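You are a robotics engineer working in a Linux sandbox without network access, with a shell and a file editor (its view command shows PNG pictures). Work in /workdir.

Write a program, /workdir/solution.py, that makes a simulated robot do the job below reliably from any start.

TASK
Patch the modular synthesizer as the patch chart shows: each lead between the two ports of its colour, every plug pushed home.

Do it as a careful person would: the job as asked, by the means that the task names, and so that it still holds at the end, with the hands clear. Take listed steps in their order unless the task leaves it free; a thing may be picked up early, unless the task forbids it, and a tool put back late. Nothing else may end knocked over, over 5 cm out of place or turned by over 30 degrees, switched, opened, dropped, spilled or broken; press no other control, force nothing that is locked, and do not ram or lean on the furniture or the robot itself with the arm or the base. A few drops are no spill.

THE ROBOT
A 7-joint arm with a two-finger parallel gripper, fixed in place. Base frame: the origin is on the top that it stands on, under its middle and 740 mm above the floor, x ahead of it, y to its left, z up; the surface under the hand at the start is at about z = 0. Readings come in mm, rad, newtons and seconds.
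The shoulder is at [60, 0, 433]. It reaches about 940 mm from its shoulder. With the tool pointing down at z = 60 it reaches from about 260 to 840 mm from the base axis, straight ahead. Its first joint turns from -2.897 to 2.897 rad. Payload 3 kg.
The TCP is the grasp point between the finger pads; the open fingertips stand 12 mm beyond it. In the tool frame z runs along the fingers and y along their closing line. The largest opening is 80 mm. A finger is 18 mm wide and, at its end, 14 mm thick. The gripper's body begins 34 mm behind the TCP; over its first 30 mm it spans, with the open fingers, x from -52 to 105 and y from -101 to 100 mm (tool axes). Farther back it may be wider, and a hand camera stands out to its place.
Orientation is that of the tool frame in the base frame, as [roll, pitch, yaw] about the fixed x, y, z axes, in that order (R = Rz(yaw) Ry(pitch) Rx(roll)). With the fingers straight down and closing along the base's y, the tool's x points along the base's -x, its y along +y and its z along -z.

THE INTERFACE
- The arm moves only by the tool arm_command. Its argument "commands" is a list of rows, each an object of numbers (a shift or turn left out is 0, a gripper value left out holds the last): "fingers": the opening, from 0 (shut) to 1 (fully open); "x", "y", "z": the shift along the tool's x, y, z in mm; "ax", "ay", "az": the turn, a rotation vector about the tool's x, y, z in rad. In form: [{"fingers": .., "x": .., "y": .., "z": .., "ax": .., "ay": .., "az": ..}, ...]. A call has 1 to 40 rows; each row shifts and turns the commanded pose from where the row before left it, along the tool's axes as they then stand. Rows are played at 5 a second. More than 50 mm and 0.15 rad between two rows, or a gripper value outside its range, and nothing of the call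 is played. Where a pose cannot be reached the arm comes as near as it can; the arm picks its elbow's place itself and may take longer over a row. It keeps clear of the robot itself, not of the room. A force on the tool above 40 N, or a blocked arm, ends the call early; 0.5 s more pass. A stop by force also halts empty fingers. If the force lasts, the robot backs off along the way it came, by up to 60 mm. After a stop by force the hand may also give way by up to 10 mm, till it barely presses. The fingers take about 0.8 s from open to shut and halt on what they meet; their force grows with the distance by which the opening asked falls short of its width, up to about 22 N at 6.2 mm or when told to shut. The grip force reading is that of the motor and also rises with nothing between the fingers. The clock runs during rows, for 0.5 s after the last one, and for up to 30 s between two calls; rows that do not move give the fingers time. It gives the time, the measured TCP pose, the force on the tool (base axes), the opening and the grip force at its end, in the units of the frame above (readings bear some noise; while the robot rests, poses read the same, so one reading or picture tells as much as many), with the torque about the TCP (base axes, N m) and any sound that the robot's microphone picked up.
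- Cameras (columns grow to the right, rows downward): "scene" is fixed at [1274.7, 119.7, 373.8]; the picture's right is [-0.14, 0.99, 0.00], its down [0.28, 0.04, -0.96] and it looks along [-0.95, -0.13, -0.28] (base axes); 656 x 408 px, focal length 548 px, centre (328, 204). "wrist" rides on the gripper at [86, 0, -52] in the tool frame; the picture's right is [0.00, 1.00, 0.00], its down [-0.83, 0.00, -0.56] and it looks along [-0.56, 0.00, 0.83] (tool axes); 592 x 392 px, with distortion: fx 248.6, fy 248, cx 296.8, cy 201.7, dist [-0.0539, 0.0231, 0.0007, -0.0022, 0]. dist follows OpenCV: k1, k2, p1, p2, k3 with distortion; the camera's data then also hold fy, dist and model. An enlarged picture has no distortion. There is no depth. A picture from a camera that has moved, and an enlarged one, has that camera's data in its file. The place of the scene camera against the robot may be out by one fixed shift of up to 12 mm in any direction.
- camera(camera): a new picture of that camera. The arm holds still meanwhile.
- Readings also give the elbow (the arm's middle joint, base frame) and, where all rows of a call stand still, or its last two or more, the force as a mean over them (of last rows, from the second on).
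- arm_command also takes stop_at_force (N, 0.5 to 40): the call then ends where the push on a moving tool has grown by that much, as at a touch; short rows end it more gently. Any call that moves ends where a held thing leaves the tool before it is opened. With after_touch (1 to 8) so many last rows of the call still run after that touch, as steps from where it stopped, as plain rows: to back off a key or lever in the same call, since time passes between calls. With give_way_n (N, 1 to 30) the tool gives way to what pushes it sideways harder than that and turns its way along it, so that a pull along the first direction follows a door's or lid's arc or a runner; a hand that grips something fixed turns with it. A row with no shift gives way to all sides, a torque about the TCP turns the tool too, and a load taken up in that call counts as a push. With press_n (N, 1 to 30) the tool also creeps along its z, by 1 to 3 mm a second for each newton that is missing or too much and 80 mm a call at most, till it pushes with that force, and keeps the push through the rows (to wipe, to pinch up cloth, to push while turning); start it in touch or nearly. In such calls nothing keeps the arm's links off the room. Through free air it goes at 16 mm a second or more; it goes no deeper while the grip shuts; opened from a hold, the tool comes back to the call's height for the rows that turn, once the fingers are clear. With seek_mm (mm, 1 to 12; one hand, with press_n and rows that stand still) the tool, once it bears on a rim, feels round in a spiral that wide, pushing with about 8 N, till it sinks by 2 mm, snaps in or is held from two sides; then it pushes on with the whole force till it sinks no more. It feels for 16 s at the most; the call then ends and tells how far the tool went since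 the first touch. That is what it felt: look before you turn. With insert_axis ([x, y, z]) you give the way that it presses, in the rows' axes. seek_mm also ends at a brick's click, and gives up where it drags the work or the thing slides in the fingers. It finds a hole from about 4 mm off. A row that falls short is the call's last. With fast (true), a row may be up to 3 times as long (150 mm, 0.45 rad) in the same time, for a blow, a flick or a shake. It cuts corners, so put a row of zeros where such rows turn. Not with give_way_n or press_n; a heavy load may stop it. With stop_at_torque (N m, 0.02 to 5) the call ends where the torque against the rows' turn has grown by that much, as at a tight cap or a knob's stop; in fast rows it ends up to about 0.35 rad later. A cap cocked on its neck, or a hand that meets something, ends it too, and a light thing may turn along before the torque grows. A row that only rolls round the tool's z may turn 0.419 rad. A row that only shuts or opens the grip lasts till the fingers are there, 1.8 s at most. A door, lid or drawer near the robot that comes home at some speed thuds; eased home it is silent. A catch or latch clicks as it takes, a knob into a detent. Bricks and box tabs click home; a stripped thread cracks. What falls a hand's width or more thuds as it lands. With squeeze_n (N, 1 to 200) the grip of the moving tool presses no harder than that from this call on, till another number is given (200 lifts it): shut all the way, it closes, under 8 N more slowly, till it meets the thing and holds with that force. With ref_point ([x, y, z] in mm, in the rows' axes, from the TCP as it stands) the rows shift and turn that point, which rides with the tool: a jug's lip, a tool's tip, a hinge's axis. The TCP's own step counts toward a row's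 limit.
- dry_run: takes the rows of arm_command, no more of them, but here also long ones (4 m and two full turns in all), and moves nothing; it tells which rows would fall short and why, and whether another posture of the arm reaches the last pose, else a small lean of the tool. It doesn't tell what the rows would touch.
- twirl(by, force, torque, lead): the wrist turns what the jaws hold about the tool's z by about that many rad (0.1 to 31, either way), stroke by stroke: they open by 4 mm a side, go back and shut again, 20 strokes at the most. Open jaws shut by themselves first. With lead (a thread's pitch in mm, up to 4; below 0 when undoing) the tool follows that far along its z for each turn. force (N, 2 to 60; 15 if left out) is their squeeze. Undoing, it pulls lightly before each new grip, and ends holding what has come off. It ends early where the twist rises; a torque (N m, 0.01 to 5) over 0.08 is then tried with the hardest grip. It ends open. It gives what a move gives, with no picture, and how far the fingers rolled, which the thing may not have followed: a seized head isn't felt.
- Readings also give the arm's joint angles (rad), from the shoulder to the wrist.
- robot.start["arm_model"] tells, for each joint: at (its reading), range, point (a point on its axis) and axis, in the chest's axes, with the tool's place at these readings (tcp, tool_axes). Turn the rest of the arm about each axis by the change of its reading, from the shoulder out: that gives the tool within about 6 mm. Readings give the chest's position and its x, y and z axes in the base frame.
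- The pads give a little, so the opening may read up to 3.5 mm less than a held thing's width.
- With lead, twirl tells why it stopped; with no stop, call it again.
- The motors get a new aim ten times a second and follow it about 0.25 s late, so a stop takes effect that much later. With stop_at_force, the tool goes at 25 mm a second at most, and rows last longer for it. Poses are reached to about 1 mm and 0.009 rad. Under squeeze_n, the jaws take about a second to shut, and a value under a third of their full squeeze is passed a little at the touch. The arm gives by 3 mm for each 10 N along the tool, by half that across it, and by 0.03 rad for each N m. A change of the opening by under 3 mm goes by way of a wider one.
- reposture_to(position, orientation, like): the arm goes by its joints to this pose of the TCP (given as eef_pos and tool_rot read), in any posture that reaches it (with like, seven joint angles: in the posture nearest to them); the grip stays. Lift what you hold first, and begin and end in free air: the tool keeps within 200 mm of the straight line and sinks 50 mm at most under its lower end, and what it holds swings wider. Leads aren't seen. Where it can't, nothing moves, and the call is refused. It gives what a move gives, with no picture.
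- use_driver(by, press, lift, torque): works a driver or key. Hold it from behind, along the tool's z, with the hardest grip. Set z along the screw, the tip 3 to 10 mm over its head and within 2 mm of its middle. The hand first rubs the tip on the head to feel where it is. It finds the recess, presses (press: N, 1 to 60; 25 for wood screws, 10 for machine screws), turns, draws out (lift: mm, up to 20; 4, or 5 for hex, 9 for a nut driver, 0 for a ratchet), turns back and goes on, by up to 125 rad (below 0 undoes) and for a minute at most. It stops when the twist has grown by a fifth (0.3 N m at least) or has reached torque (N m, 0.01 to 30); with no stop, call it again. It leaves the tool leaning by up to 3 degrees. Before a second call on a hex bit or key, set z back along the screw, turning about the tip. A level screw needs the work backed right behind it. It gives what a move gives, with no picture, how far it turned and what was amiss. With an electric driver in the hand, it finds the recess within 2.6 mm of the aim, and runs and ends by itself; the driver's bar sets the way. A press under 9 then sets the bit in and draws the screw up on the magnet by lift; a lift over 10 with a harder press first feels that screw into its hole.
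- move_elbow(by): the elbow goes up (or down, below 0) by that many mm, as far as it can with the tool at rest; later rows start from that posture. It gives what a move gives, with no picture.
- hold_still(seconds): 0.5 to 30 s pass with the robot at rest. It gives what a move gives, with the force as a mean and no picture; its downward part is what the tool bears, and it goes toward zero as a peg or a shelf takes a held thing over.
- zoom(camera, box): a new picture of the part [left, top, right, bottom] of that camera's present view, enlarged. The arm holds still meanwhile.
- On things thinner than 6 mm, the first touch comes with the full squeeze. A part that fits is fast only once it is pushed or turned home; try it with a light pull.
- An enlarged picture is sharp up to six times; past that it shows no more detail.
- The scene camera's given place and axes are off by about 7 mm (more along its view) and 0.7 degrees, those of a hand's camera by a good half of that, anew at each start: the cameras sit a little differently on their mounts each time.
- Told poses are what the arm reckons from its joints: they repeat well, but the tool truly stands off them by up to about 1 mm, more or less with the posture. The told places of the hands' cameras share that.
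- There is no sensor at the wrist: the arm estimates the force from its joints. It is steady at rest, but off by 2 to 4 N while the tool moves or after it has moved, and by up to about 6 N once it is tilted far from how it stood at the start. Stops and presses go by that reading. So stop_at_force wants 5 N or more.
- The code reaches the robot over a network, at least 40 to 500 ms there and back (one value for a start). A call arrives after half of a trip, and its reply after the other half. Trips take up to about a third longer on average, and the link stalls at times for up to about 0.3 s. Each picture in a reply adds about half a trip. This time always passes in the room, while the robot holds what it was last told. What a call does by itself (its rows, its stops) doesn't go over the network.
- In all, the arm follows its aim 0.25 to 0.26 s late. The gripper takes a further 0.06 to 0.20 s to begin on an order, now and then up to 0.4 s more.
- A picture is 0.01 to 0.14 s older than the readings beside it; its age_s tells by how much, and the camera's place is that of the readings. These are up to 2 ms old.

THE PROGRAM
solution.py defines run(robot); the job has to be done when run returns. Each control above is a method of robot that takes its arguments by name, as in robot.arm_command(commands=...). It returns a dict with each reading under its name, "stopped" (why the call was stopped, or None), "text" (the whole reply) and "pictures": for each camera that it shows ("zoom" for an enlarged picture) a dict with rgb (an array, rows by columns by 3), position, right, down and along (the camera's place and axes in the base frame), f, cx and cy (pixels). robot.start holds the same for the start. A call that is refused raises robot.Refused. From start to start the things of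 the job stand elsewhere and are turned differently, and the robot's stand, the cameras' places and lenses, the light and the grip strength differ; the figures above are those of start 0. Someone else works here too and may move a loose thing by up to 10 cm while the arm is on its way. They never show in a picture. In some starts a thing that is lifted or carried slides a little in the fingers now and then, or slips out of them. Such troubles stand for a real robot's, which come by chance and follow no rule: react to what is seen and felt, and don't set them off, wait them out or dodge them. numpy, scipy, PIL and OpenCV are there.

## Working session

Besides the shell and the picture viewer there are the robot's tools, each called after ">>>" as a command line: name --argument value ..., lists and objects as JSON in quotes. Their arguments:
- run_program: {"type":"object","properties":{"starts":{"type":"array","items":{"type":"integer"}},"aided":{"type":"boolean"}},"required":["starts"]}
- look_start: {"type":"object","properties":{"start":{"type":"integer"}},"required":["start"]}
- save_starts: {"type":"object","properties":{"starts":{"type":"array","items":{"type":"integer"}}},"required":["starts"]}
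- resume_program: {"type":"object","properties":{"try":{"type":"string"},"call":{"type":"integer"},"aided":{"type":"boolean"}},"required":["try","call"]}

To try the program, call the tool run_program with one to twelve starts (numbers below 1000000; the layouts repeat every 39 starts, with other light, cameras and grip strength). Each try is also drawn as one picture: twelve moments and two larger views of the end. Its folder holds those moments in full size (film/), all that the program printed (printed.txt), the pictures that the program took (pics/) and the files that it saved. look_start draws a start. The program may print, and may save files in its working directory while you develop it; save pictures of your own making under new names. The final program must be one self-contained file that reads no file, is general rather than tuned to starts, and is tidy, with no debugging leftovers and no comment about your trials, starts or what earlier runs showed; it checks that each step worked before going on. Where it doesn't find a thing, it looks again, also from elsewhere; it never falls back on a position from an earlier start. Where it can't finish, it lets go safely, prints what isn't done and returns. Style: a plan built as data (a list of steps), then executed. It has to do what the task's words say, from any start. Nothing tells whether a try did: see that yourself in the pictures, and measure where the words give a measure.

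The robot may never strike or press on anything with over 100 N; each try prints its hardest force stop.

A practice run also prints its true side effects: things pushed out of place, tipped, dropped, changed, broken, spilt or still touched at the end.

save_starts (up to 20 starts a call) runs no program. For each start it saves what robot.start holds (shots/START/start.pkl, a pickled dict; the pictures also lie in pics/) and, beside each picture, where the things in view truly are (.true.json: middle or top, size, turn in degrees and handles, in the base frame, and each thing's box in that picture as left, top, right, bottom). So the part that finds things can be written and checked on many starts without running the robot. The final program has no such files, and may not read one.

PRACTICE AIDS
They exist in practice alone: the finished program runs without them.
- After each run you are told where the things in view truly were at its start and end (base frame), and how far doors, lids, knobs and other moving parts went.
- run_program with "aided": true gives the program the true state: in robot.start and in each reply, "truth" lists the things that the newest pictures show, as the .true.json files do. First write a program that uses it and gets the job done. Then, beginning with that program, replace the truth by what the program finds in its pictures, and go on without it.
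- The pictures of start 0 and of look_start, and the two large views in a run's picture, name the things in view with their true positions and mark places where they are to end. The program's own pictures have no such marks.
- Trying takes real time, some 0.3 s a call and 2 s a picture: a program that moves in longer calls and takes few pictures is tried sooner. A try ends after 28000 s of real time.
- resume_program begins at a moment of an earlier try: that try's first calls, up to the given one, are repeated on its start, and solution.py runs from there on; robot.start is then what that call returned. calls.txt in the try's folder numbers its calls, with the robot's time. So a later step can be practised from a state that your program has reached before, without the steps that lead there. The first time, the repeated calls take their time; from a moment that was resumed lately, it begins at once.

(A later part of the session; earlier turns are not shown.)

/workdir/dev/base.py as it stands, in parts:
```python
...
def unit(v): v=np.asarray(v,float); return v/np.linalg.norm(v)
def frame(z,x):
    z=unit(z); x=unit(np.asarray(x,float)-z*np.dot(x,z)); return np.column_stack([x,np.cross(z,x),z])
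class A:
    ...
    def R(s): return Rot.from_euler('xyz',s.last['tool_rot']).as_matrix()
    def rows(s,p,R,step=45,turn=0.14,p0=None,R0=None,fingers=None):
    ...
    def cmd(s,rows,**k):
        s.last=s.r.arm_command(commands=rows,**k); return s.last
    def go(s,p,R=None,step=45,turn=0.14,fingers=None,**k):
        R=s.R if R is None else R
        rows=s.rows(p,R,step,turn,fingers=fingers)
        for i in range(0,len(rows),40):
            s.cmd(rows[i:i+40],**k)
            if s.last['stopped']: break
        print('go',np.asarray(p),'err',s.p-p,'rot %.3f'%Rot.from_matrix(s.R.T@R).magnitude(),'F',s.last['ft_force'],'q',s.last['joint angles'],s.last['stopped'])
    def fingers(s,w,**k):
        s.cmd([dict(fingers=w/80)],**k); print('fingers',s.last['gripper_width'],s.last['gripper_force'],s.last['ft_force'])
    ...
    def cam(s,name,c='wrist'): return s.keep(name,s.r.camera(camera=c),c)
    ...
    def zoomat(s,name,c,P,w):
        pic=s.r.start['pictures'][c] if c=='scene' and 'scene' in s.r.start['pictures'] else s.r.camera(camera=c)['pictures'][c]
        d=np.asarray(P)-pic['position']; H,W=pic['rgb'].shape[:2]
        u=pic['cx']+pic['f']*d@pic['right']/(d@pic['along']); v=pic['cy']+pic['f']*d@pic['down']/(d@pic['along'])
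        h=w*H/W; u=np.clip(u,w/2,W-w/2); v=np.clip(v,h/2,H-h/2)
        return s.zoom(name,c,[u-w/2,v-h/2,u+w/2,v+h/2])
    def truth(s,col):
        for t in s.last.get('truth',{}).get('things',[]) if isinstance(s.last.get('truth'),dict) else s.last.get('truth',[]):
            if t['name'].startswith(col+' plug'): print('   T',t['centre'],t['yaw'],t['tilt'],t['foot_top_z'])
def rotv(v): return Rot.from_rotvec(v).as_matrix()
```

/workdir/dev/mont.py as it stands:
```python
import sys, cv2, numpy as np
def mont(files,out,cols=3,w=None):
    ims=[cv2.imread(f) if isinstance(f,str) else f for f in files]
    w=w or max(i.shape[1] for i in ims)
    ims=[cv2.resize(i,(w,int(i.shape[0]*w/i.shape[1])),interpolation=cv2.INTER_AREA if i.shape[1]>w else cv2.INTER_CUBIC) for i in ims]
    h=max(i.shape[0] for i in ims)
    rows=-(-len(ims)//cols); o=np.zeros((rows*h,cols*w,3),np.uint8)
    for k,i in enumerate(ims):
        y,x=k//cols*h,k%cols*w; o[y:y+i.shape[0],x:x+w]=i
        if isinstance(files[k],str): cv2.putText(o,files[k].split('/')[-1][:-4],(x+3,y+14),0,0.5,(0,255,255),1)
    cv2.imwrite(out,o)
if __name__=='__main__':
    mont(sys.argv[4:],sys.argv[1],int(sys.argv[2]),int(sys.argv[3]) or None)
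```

>>> resume_program --try "runs/008_start0" --call 21 --aided true

```text
start 0: the program ran to its end; ended at 73 s after 51 calls; force stops 0; side effects: wj yellow lead a is still touched; picture: runs/009_start0/film.png
truly, at the start (base frame, mm): red patch lead middle [451.0, 52.0, 14.0]; red plug middle [473.0, -29.0, 17.0], turned 180.0 degrees; red plug middle [429.0, -29.0, 17.0], turned -180.0 degrees; yellow patch lead middle [715.0, 51.0, 14.0]; yellow plug middle [737.0, -29.0, 17.0], turned 180.0 degrees; yellow plug middle [693.0, -29.0, 17.0], turned -180.0 degrees; green patch lead middle [363.0, 52.0, 14.0]; green plug middle [385.0, -29.0, 17.0], turned 180.0 degrees; green plug middle [341.0, -29.0, 17.0], turned -180.0 degrees; blue patch lead middle [627.0, 51.0, 14.0]; blue plug middle [649.0, -29.0, 17.0], turned 180.0 degrees; blue plug middle [605.0, -29.0, 17.0], turned -180.0 degrees; orange patch lead middle [275.0, 51.0, 14.0]; orange plug middle [297.0, -29.0, 17.0], turned 180.0 degrees; orange plug middle [253.0, -29.0, 17.0], turned -180.0 degrees; purple patch lead middle [539.0, 51.0, 14.0]
truly, at the end (base frame, mm): red patch lead middle [451.0, 52.0, 14.0]; red plug middle [473.0, -29.0, 17.0], turned 180.0 degrees; red plug middle [429.0, -29.0, 17.0], turned -180.0 degrees; yellow patch lead middle [491.0, -73.0, 187.0]; yellow plug middle [494.0, -151.0, 194.0], turned -178.0 degrees; yellow plug middle [473.0, -91.0, 80.0], turned 87.0 degrees; green patch lead middle [363.0, 52.0, 14.0]; green plug middle [385.0, -29.0, 17.0], turned 180.0 degrees; green plug middle [341.0, -29.0, 17.0], turned -180.0 degrees; blue patch lead middle [627.0, 51.0, 14.0]; blue plug middle [649.0, -29.0, 17.0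], turned 180.0 degrees; blue plug middle [605.0, -29.0, 17.0], turned -180.0 degrees; orange patch lead middle [275.0, 51.0, 14.0]; orange plug middle [297.0, -29.0, 17.0], turned 180.0 degrees; orange plug middle [253.0, -29.0, 17.0], turned -180.0 degrees; purple patch lead middle [539.0, 51.0, 14.0]
.696, 0.077, 0.293, 2.445, 0.319, 0.756, -2.22] None
   T [494.0, -151.0, 250.0] -178.0 28 [225.0, 275.0]
   T [471.0, -88.0, 84.0] 59.0 9 [59.0, 110.0]
go [ 494.2 -154.2  253.8] err [ 0.7 -0.1  0.2] rot 0.000 F [0.3, 1.8, 0.6] q [-0.693, 0.103, 0.293, 2.445, 0.319, 0.728, -2.222] None
   T [495.0, -150.0, 240.0] -178.0 28 [215.0, 264.0]
   T [471.0, -88.0, 84.0] 59.0 9 [59.0, 110.0]
go [ 493.2 -153.2  264.8] err [-0.5 -0.5  0.2] rot 0.000 F [1.1, 1.6, 0.0] q [-0.693, 0.072, 0.291, 2.449, 0.323, 0.756, -2.22] None
   T [493.0, -150.0, 250.0] -178.0 28 [226.0, 275.0]
   T [471.0, -88.0, 84.0] 59.0 9 [59.0, 110.0]
go [ 493.2 -153.2  253.8] err [ 0.6 -0.2  0.4] rot 0.000 F [1.0, 1.6, 0.8] q [-0.689, 0.099, 0.291, 2.45, 0.321, 0.726, -2.224] None
   T [494.0, -149.0, 240.0] -178.0 28 [215.0, 264.0]
   T [471.0, -88.0, 84.0] 59.0 9 [59.0, 110.0]
go [ 492.2 -154.2  264.8] err [-0.3  0.2  0. ] rot 0.000 F [0.9, 1.0, -1.3] q [-0.691, 0.072, 0.288, 2.45, 0.323, 0.756, -2.224] None
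   T [492.0, -150.0, 250.0] -178.0 28 [225.0, 275.0]
   T [471.0, -90.0, 83.0] 58.0 9 [58.0, 109.0]
go [ 492.2 -154.2  253.8] err [-0.  0.  0.] rot 0.000 F [-0.2, 0.6, -0.2] q [-0.689, 0.098, 0.288, 2.454, 0.323, 0.726, -2.227] None
   T [492.0, -150.0, 239.0] -178.0 28 [215.0, 264.0]
   T [471.0, -90.0, 83.0] 58.0 9 [58.0, 109.0]
go [ 493.2 -155.2  264.8] err [-0.1 -0.6 -0.1] rot 0.000 F [-0.2, -0.3, -0.8] q [-0.691, 0.077, 0.284, 2.445, 0.319, 0.757, -2.224] None
   T [493.0, -152.0, 250.0] -178.0 28 [225.0, 275.0]
   T [477.0, -97.0, 82.0] 57.0 10 [56.0, 107.0]
go [ 493.2 -155.2  253.8] err [ 0.2 -0.2  0.5] rot 0.002 F [-0.1, -0.9, 0.2] q [-0.688, 0.101, 0.284, 2.449, 0.319, 0.73, -2.227] None
   T [493.0, -152.0, 240.0] -178.0 28 [215.0, 264.0]
   T [476.0, -94.0, 82.0] 57.0 10 [56.0, 107.0]
go [ 493.4 -155.4  239.3] err [ 0.6 -0.3  0.2] rot 0.000 F [-1.1, -0.9, 0.3] q [-0.684, 0.138, 0.283, 2.45, 0.319, 0.689, -2.232] None
   T [494.0, -152.0, 225.0] -178.0 28 [200.0, 250.0]
   T [476.0, -93.0, 81.0] 69.0 19 [55.0, 106.0]
go [ 494.  -155.7  224.5] err [ 0.   0.4 -0.2] rot 0.000 F [-1.2, -0.4, 0.6] q [-0.681, 0.176, 0.281, 2.45, 0.318, 0.651, -2.238] None
   T [494.0, -152.0, 210.0] -178.0 28 [185.0, 234.0]
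   T [478.0, -91.0, 80.0] 70.0 24 [55.0, 105.0]
go [ 494.  -155.3  209.3] err [-0.3 -0.3 -0.1] rot 0.002 F [-0.7, -1.2, 0.3] q [-0.731, 0.22, 0.33, 2.45, 0.298, 0.611, -2.229] None
   T [494.0, -152.0, 195.0] -178.0 28 [170.0, 220.0]
   T [474.0, -91.0, 80.0] 86.0 25 [55.0, 105.0]
```

```bash
cd /workdir; D=runs/009_start0; head -8 $D/printed.txt | cut -c1-110; python3 dev/mont.py view/m.png 4 480 $D/{a0,b0,c0,b1,c1,c2,c3,a4,c4,d0,d1,d2}.png
```

```text
go [ 493.2 -154.2  265.8] err [-0.3 -1.2 -0.1] rot 0.000 F [-0.5, 1.6, 0.5] q [-0.7, 0.073, 0.295, 2.445, 0.32
go [ 493.2 -154.2  264.8] err [ 0.8  0.6 -0.1] rot 0.000 F [-0.1, 0.9, -0.8] q [-0.698, 0.075, 0.297, 2.445, 0
   T [494.0, -150.0, 250.0] -178.0 28 [225.0, 275.0]
   T [471.0, -88.0, 84.0] 59.0 9 [59.0, 110.0]
go [ 493.2 -154.2  253.8] err [-0.2 -0.4  0.5] rot 0.000 F [0.2, 1.5, 0.4] q [-0.696, 0.099, 0.295, 2.45, 0.31
   T [493.0, -151.0, 240.0] -178.0 28 [215.0, 265.0]
   T [471.0, -88.0, 84.0] 59.0 9 [59.0, 110.0]
go [ 494.2 -154.2  264.8] err [-0.3  0.  -0.1] rot 0.000 F [0.2, 0.9, -1.5] q [-0.696, 0.077, 0.293, 2.445, 0.
```

View /workdir/view/m.png

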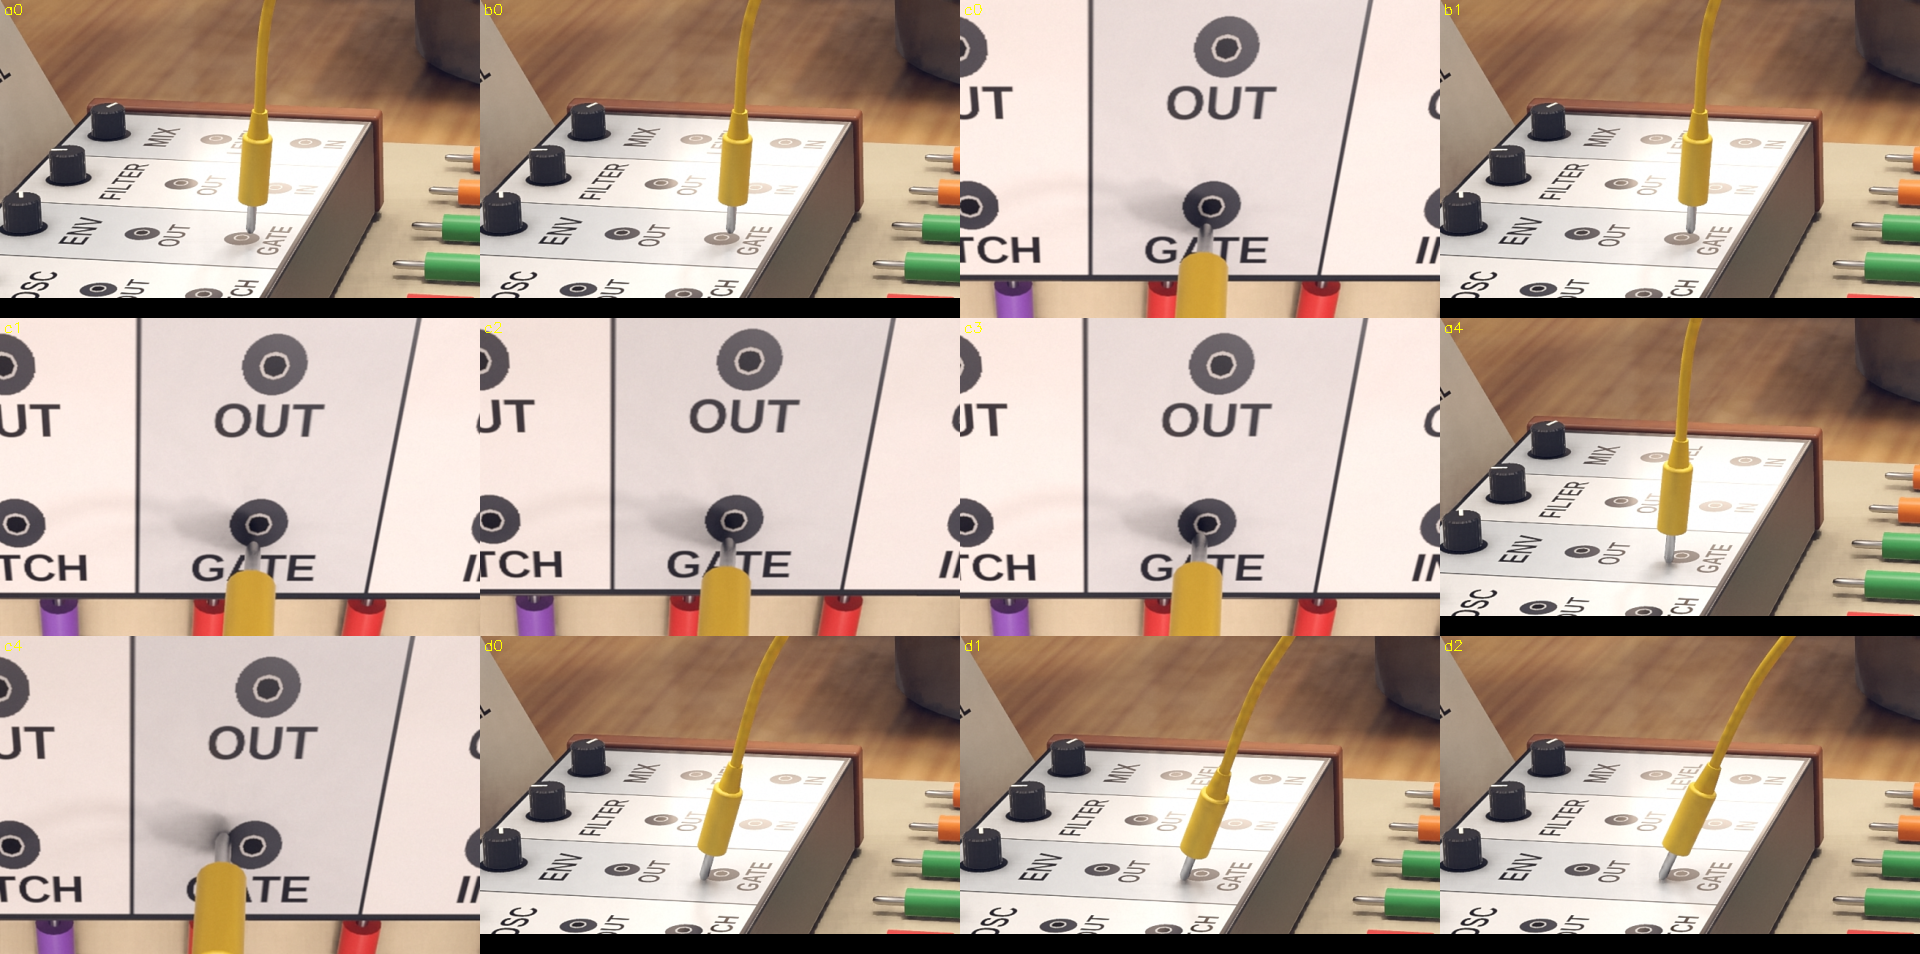

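```bash
cd /workdir; grep -n "" runs/007_start0/calls.txt | sed -n 14,22p; cat > dev/e7.py <<'EOF'
def run(robot):
    a=A(robot); R=a.R
    p=np.array([577.06,-143.77,91.18]); J=np.array([577.5,-133,57])
    for dx in (-9,-6,-4.5,-3,-2,-1,0):
        a.go(p+[dx,0,4],R,step=5)
        a.cmd(a.rows(p+[dx,0,-14],R,step=0.9),stop_at_force=5)
        print('PROBE',dx,a.p-p,a.last['ft_force'],a.last['stopped'],a.last.get('heard')); a.truth('yellow')
        if dx in (-4.5,-3): a.zoomat('p%d'%(-dx),'scene',J,110)
        a.go(np.r_[a.p[:2],p[2]+4],R,step=5)
    a.go(p+[0,0,3],R)
    a.go(p+[0,0,-2],R,step=1)
    a.zoomat('r0','scene',J,110); a.truth('yellow')
    a.fingers(24); robot.hold_still(seconds=1.5)
    a.zoomat('r1','scene',J,110); a.truth('yellow')
EOF
cat dev/base.py dev/e7.py > solution.py
```

```text
14:14 21.3 s zoom
15:15 24.1 s arm_command
16:16 24.3 s zoom
17:17 24.6 s zoom
18:18 24.8 s camera
19:19 25.1 s zoom
20:20 30.0 s arm_command
21:21 30.1 s zoom
22:22 31.5 s arm_command
```

>>> resume_program --try "runs/007_start0" --call 16 --aided true

```text
start 0: the program ran to its end; ended at 65 s after 33 calls; force stops 0; side effects: none; picture: runs/010_start0/film.png
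truly, at the start (base frame, mm): red patch lead middle [451.0, 52.0, 14.0]; red plug middle [473.0, -29.0, 17.0], turned 180.0 degrees; red plug middle [429.0, -29.0, 17.0], turned -180.0 degrees; yellow patch lead middle [715.0, 51.0, 14.0]; yellow plug middle [737.0, -29.0, 17.0], turned 180.0 degrees; yellow plug middle [693.0, -29.0, 17.0], turned -180.0 degrees; green patch lead middle [363.0, 52.0, 14.0]; green plug middle [385.0, -29.0, 17.0], turned 180.0 degrees; green plug middle [341.0, -29.0, 17.0], turned -180.0 degrees; blue patch lead middle [627.0, 51.0, 14.0]; blue plug middle [649.0, -29.0, 17.0], turned 180.0 degrees; blue plug middle [605.0, -29.0, 17.0], turned -180.0 degrees; orange patch lead middle [275.0, 51.0, 14.0]; orange plug middle [297.0, -29.0, 17.0], turned 180.0 degrees; orange plug middle [253.0, -29.0, 17.0], turned -180.0 degrees; purple patch lead middle [539.0, 51.0, 14.0]
truly, at the end (base frame, mm): red patch lead middle [451.0, 52.0, 14.0]; red plug middle [473.0, -29.0, 17.0], turned 180.0 degrees; red plug middle [429.0, -29.0, 17.0], turned -180.0 degrees; yellow patch lead middle [617.0, -108.0, 92.0]; yellow plug middle [608.0, -198.0, 62.0], turned 174.0 degrees; yellow plug middle [580.0, -133.0, 79.0], turned 179.0 degrees; green patch lead middle [363.0, 52.0, 14.0]; green plug middle [385.0, -29.0, 17.0], turned 180.0 degrees; green plug middle [341.0, -29.0, 17.0], turned -180.0 degrees; blue patch lead middle [627.0, 51.0, 14.0]; blue plug middle [649.0, -29.0, 17.0], turned 180.0 degrees; blue plug middle [605.0, -29.0, 17.0], turned -180.0 degrees; orange patch lead middle [275.0, 51.0, 14.0]; orange plug middle [297.0, -29.0, 17.0], turned 180.0 degrees; orange plug middle [253.0, -29.0, 17.0], turned -180.0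 degrees; purple patch lead middle [539.0, 51.0, 14.0]
ot None
   T [608.0, -199.0, 62.0] -179.0 78 [50.0, 75.0]
   T [576.0, -133.0, 82.0] -178.0 1 [56.0, 107.0]
go [ 575.7  -144.     95.18] err [-0.9   0.   -0.18] rot 0.000 F [0.0, 1.1, -1.9] q [-0.927, 0.838, 0.494, 1.958, 0.363, 0.833, -2.384] None
go [ 575.06 -143.77   95.18] err [-0.26 -0.23 -0.28] rot 0.000 F [0.0, 1.2, -1.7] q [-0.927, 0.838, 0.494, 1.958, 0.363, 0.833, -2.384] None
PROBE -2 [-2.26 -0.53  0.42] [0.9, 1.7, 1.0] stopped in row 8: the force on the tool changed by as much as was asked; the commanded pose now lies on the row's line, as far along as the tool got None
   T [608.0, -199.0, 62.0] -179.0 78 [50.0, 75.0]
   T [575.0, -133.0, 82.0] -178.0 1 [57.0, 107.0]
go [ 574.8  -144.3    95.18] err [ 0.1   0.1  -0.58] rot 0.000 F [0.2, 1.4, -1.5] q [-0.927, 0.84, 0.494, 1.957, 0.361, 0.833, -2.384] None
go [ 576.06 -143.77   95.18] err [-0.36  0.77  0.52] rot 0.000 F [0.5, 1.2, -1.3] q [-0.927, 0.838, 0.496, 1.957, 0.363, 0.833, -2.381] None
PROBE -1 [ 0.24 -0.03 -7.48] [1.6, 1.3, -1.1] stopped in row 17: the force on the tool changed by as much as was asked; the commanded pose now lies on the row's line, as far along as the tool got None
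   T [608.0, -198.0, 62.0] 177.0 82 [51.0, 74.0]
   T [577.0, -133.0, 74.0] -178.0 1 [49.0, 99.0]
go [ 577.3  -143.8    95.18] err [-1.3  -0.1   0.12] rot 0.009 F [0.6, 1.5, -2.1] q [-0.923, 0.84, 0.49, 1.951, 0.353, 0.841, -2.377] None
go [ 577.06 -143.77   95.18] err [ 0.64 -0.13 -0.08] rot 0.005 F [0.0, 0.9, -1.6] q [-0.922, 0.841, 0.492, 1.948, 0.358, 0.836, -2.372] None
PROBE 0 [ 0.34  0.17 -8.78] [0.7, 0.2, -2.6] stopped in row 16: the force on the tool changed by as much as was asked; the commanded pose now lies on the row's line, as far along as the tool got None
   T [608.0, -198.0, 62.0] 175.0 83 [52.0, 73.0]
   T [577.0, -133.0, 73.0] -178.0 1 [48.0, 98.0]
go [ 577.4  -143.6    95.18] err [0.4  0.3  0.82] rot 0.004 F [-0.6, 0.1, -2.5] q [-0.929, 0.843, 0.499, 1.95, 0.36, 0.838, -2.377] None
go [ 577.06 -143.77   94.18] err [-0.66  0.27  0.62] rot 0.005 F [-0.6, -0.3, -2.4] q [-0.927, 0.84, 0.496, 1.957, 0.358, 0.827, -2.377] None
go [ 577.06 -143.77   89.18] err [ 0.24  0.07 -0.48] rot 0.008 F [0.6, -0.6, -0.1] q [-0.925, 0.86, 0.494, 1.939, 0.353, 0.834, -2.386] None
   T [608.0, -198.0, 62.0] 178.0 80 [50.0, 74.0]
   T [577.0, -133.0, 79.0] -177.0 1 [54.0, 104.0]
fingers 23.9 0.1 [-0.7, -0.9, -0.7]
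   T [608.0, -198.0, 62.0] 174.0 83 [52.0, 73.0]
   T [580.0, -133.0, 79.0] 179.0 7 [53.0, 105.0]
```

```bash
cd /workdir; D=runs/010_start0; grep -A2 PROBE $D/printed.txt | grep -v '^go' | grep -v '^--' | grep -v ', 6[0-9].0\] [-0-9.]* [78][0-9] '; python3 dev/mont.py view/m.png 4 480 $D/{p4,p3,r0,r1}.png
```

```text
PROBE -9 [-9.16 -0.73  0.42] [1.9, 1.4, -0.8] stopped in row 7: the force on the tool changed by as much as was asked; the commanded pose now lies on the row's line, as far along as the tool got None
   T [568.0, -134.0, 82.0] -178.0 1 [57.0, 107.0]
PROBE -6 [-5.66  0.27  0.72] [1.1, 1.4, 0.0] stopped in row 8: the force on the tool changed by as much as was asked; the commanded pose now lies on the row's line, as far along as the tool got None
   T [571.0, -133.0, 82.0] -178.0 1 [57.0, 107.0]
PROBE -4.5 [-4.36 -0.73  0.52] [1.4, 1.2, -0.5] stopped in row 7: the force on the tool changed by as much as was asked; the commanded pose now lies on the row's line, as far along as the tool got None
   T [572.0, -134.0, 82.0] -178.0 1 [57.0, 107.0]
PROBE -3 [-1.36 -0.23  0.22] [1.1, 1.5, -0.3] stopped in row 7: the force on the tool changed by as much as was asked; the commanded pose now lies on the row's line, as far along as the tool got None
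   T [576.0, -133.0, 82.0] -178.0 1 [56.0, 107.0]
PROBE -2 [-2.26 -0.53  0.42] [0.9, 1.7, 1.0] stopped in row 8: the force on the tool changed by as much as was asked; the commanded pose now lies on the row's line, as far along as the tool got None
   T [575.0, -133.0, 82.0] -178.0 1 [57.0, 107.0]
PROBE -1 [ 0.24 -0.03 -7.48] [1.6, 1.3, -1.1] stopped in row 17: the force on the tool changed by as much as was asked; the commanded pose now lies on the row's line, as far along as the tool got None
   T [577.0, -133.0, 74.0] -178.0 1 [49.0, 99.0]
PROBE 0 [ 0.34  0.17 -8.78] [0.7, 0.2, -2.6] stopped in row 16: the force on the tool changed by as much as was asked; the commanded pose now lies on the row's line, as far along as the tool got None
   T [577.0, -133.0, 73.0] -178.0 1 [48.0, 98.0]
```

View /workdir/view/m.png

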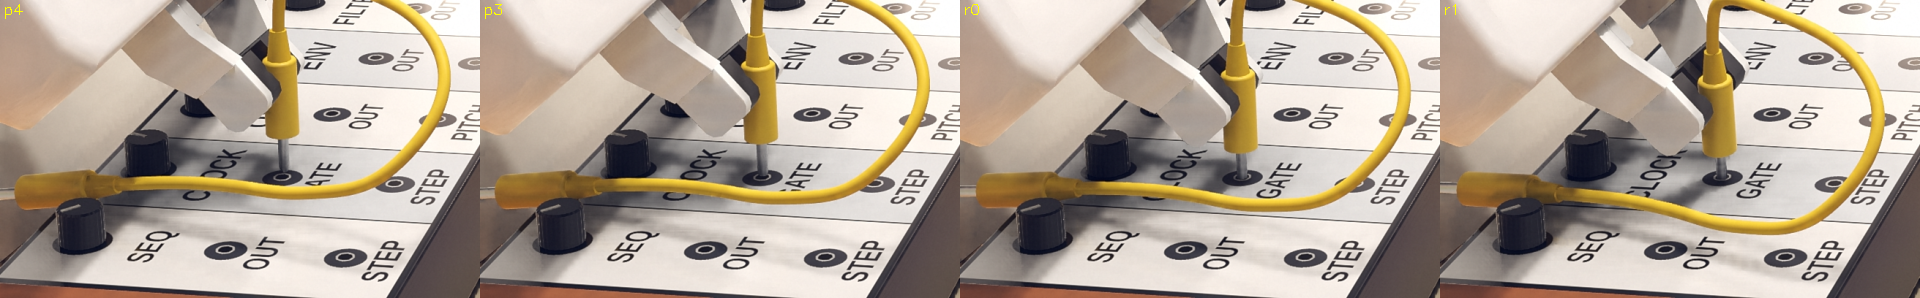

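>>> save_starts --starts '[78,117,156,195,234,273,312,351,390,429]'

```text
shots/78: start.pkl, pics/000_scene.true.json, pics/000_wrist.true.json
shots/117: start.pkl, pics/000_scene.true.json, pics/000_wrist.true.json
shots/156: start.pkl, pics/000_scene.true.json, pics/000_wrist.true.json
shots/195: start.pkl, pics/000_scene.true.json, pics/000_wrist.true.json
shots/234: start.pkl, pics/000_scene.true.json, pics/000_wrist.true.json
shots/273: start.pkl, pics/000_scene.true.json, pics/000_wrist.true.json
shots/312: start.pkl, pics/000_scene.true.json, pics/000_wrist.true.json
shots/351: start.pkl, pics/000_scene.true.json, pics/000_wrist.true.json
shots/390: start.pkl, pics/000_scene.true.json, pics/000_wrist.true.json
shots/429: start.pkl, pics/000_scene.true.json, pics/000_wrist.true.json
```

```bash
cd /workdir; which gcc g++ cc clang; python3 -c "import numba" ; python3 -c "import matplotlib; print('mpl')"
python3 - <<'EOF'
import pickle
K=[pickle.load(open(f'/workdir/shots/{39*k}/start.pkl','rb'))['eef_pos'] for k in range(12)]
print(K)
open('/workdir/dev/variants.py','w').write(f'KEYS={K}\ndef variant(robot): return int(np.argmin(np.linalg.norm(np.array(KEYS)-robot.start["eef_pos"],axis=1)))\n')
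EOF
cat > dev/e8.py <<'EOF'
JX=[632.5-55*i for i in range(6)]
def jack(m,r): return np.array([JX[m],-133+38*r,57.])
LEADS=dict(purple=(539,jack(3,0),jack(5,0)),orange=(275,jack(4,0),jack(5,1)),blue=(627,jack(2,0),jack(4,1)),yellow=(715,jack(1,0),jack(3,1)),green=(363,jack(0,0),jack(2,1)),red=(451,jack(0,1),jack(1,1)))
def things(a):
    t=a.last['truth']; return t['things'] if isinstance(t,dict) else t
def snap(a,n,J): a.zoomat(n,'scene',J+[0,60,50],1100/(1274-J[0])*200)
def seek(a):
    p0=a.p; a.cmd([{}]*3,press_n=15,seek_mm=4,insert_axis=[float(v) for v in a.R.T@-Z]); print('SEEK',a.last['stopped'],a.last['text'].count('snap'),a.p-p0)
def run(robot):
    import time; t0=time.time()
    a=A(robot); k=variant(robot); col=list(LEADS)[k%6]; high=k//6; x0,JA,JB=LEADS[col]; print('VAR',k,col,high)
    a.go(np.r_[a.p[:2],380]); 
    a.go([480,-30,330],frame([0,0,-1],[-1,0,0]))
    x=x0+22*(1 if high else -1)
    th=np.radians(40 if col=='red' else 42); ax=np.array([0,-1.,0]); R=frame(ax*np.cos(th)-Z*np.sin(th),Z)
    a.go([max(x,330),0,220],frame([0,0,-1],[0,-1,0]))
    p=np.array([x,-15,27.]); a.go(p+[0,0,60],R,fingers=0.35); a.go(p,R,step=20); a.fingers(0)
    tt=a.R.T@(np.array([x,-54,16.5])-a.p); tt[1]=0
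    a.go([x,0,200],R,step=25)
    R2=rotv([np.pi/2,0,0])@R
    L=np.array([JA[0]+np.clip(x0-JA[0],-70,70),0,11]); L[1]=JA[1]+np.sqrt(235**2-(L[0]-JA[0])**2)
    a.go(L+[0,-45,200]-R2@tt,R2,step=25); robot.hold_still(seconds=1)
    a.go(L+[0,-45,130]-R2@tt,R2,step=15); snap(a,'a0',JA); a.truth(col)
    a.go(JA+[0,0,22]-R2@tt,R2,step=15)
    a.go(JA+[0,0,3]-R2@tt,R2,step=10); snap(a,'a1',JA)
    seek(a); a.fingers(26); a.go(a.p-a.R[:,2]*30+[0,0,10],step=15); a.go(a.p+[0,0,170])
    a.go([JA[0],-20,280],frame([0,0,-1],[0,-1,0])); snap(a,'a2',JA); a.cam('a3'); a.last=robot.camera(camera='wrist'); a.truth(col)
    T=things(a); B=[t for t in T if t['name']==col+' plug' and t['tilt']>20][0]; c=np.array(B['centre'],float)
    cs=np.array([t for t in T if t['name']==col+' patch lead'][0]['corners']); r=cs[np.argmin(np.linalg.norm(cs-c,axis=1))]; print(cs)
    ax=c-r; ax[2]=0; ax=unit(ax); print('B',c,ax)
    th=np.radians(58 if col=='purple' else 82); R=frame(ax*np.cos(th)-Z*np.sin(th),-ax)
    p=c-ax*(13 if col=='purple' else 7); p[2]=c[2]+(9 if col=='purple' else 7.5)
    a.go(p+[0,0,70],R,fingers=0.35); a.go(p,R,step=15); snap(a,'b0',JA); a.cam('b1'); a.truth(col); a.fingers(0)
    c[2]-=0.5; tt=a.R.T@(c+25*ax-a.p); tt[1]=0
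    R2=frame([0,-np.sin(th),-np.cos(th)],Z)
    a.go(a.p+[0,-15,70],step=20)
    if high:
        a.go(JB+[0,30,110]-R2@tt,R2,step=15,turn=0.1); snap(a,'b2',JA)
        a.go(JB+[0,10,10]-R2@tt,R2,step=15)
    else:
        a.go(JB+[0,70,25]-R2@tt,R2,step=15,turn=0.1); snap(a,'b2',JA)
    a.go(JB+[0,0,4]-R2@tt,R2,step=10); snap(a,'b3',JA); a.cam('b4')
    seek(a); a.fingers(26); a.go(a.p-a.R[:,2]*90,step=20); a.go(a.p+[0,0,170])
    a.go([JA[0],-90,280],frame([0,0,-1],[0,-1,0])); snap(a,'b5',JA); a.cam('b6'); a.truth(col); print('TIME',time.time()-t0)
EOF
cat > dev/quiet.py <<'EOF'
import builtins
_log=[]
def print(*a):
    _log.append(' '.join(str(x) for x in a)); open('log.txt','w').write('\n'.join(_log))
EOF
cat dev/quiet.py dev/base.py dev/variants.py dev/e8.py > solution.py
```

```text
[[462.8, -307.1, 314.7], [523.7, 107.5, 309.3], [474.8, -100.0, 306.9], [422.6, 169.7, 295.1], [447.8, -86.5, 343.5], [336.6, -307.3, 373.5], [405.6, -193.0, 313.2], [411.3, -344.1, 297.9], [438.9, -206.9, 355.8], [462.6, -31.1, 331.6], [468.8, -124.5, 370.9], [451.2, 178.6, 299.3]]
which: no gcc in (/usr/local/sbin:/usr/local/bin:/usr/sbin:/usr/bin:/sbin:/bin)
which: no g++ in (/usr/local/sbin:/usr/local/bin:/usr/sbin:/usr/bin:/sbin:/bin)
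which: no cc in (/usr/local/sbin:/usr/local/bin:/usr/sbin:/usr/bin:/sbin:/bin)
which: no clang in (/usr/local/sbin:/usr/local/bin:/usr/sbin:/usr/bin:/sbin:/bin)
Traceback (most recent call last):
  File "<string>", line 1, in <module>
    import numba
ModuleNotFoundError: No module named 'numba'
Traceback (most recent call last):
  File "<string>", line 1, in <module>
    import matplotlib; print('mpl')
    ^^^^^^^^^^^^^^^^^
ModuleNotFoundError: No module named 'matplotlib'
```

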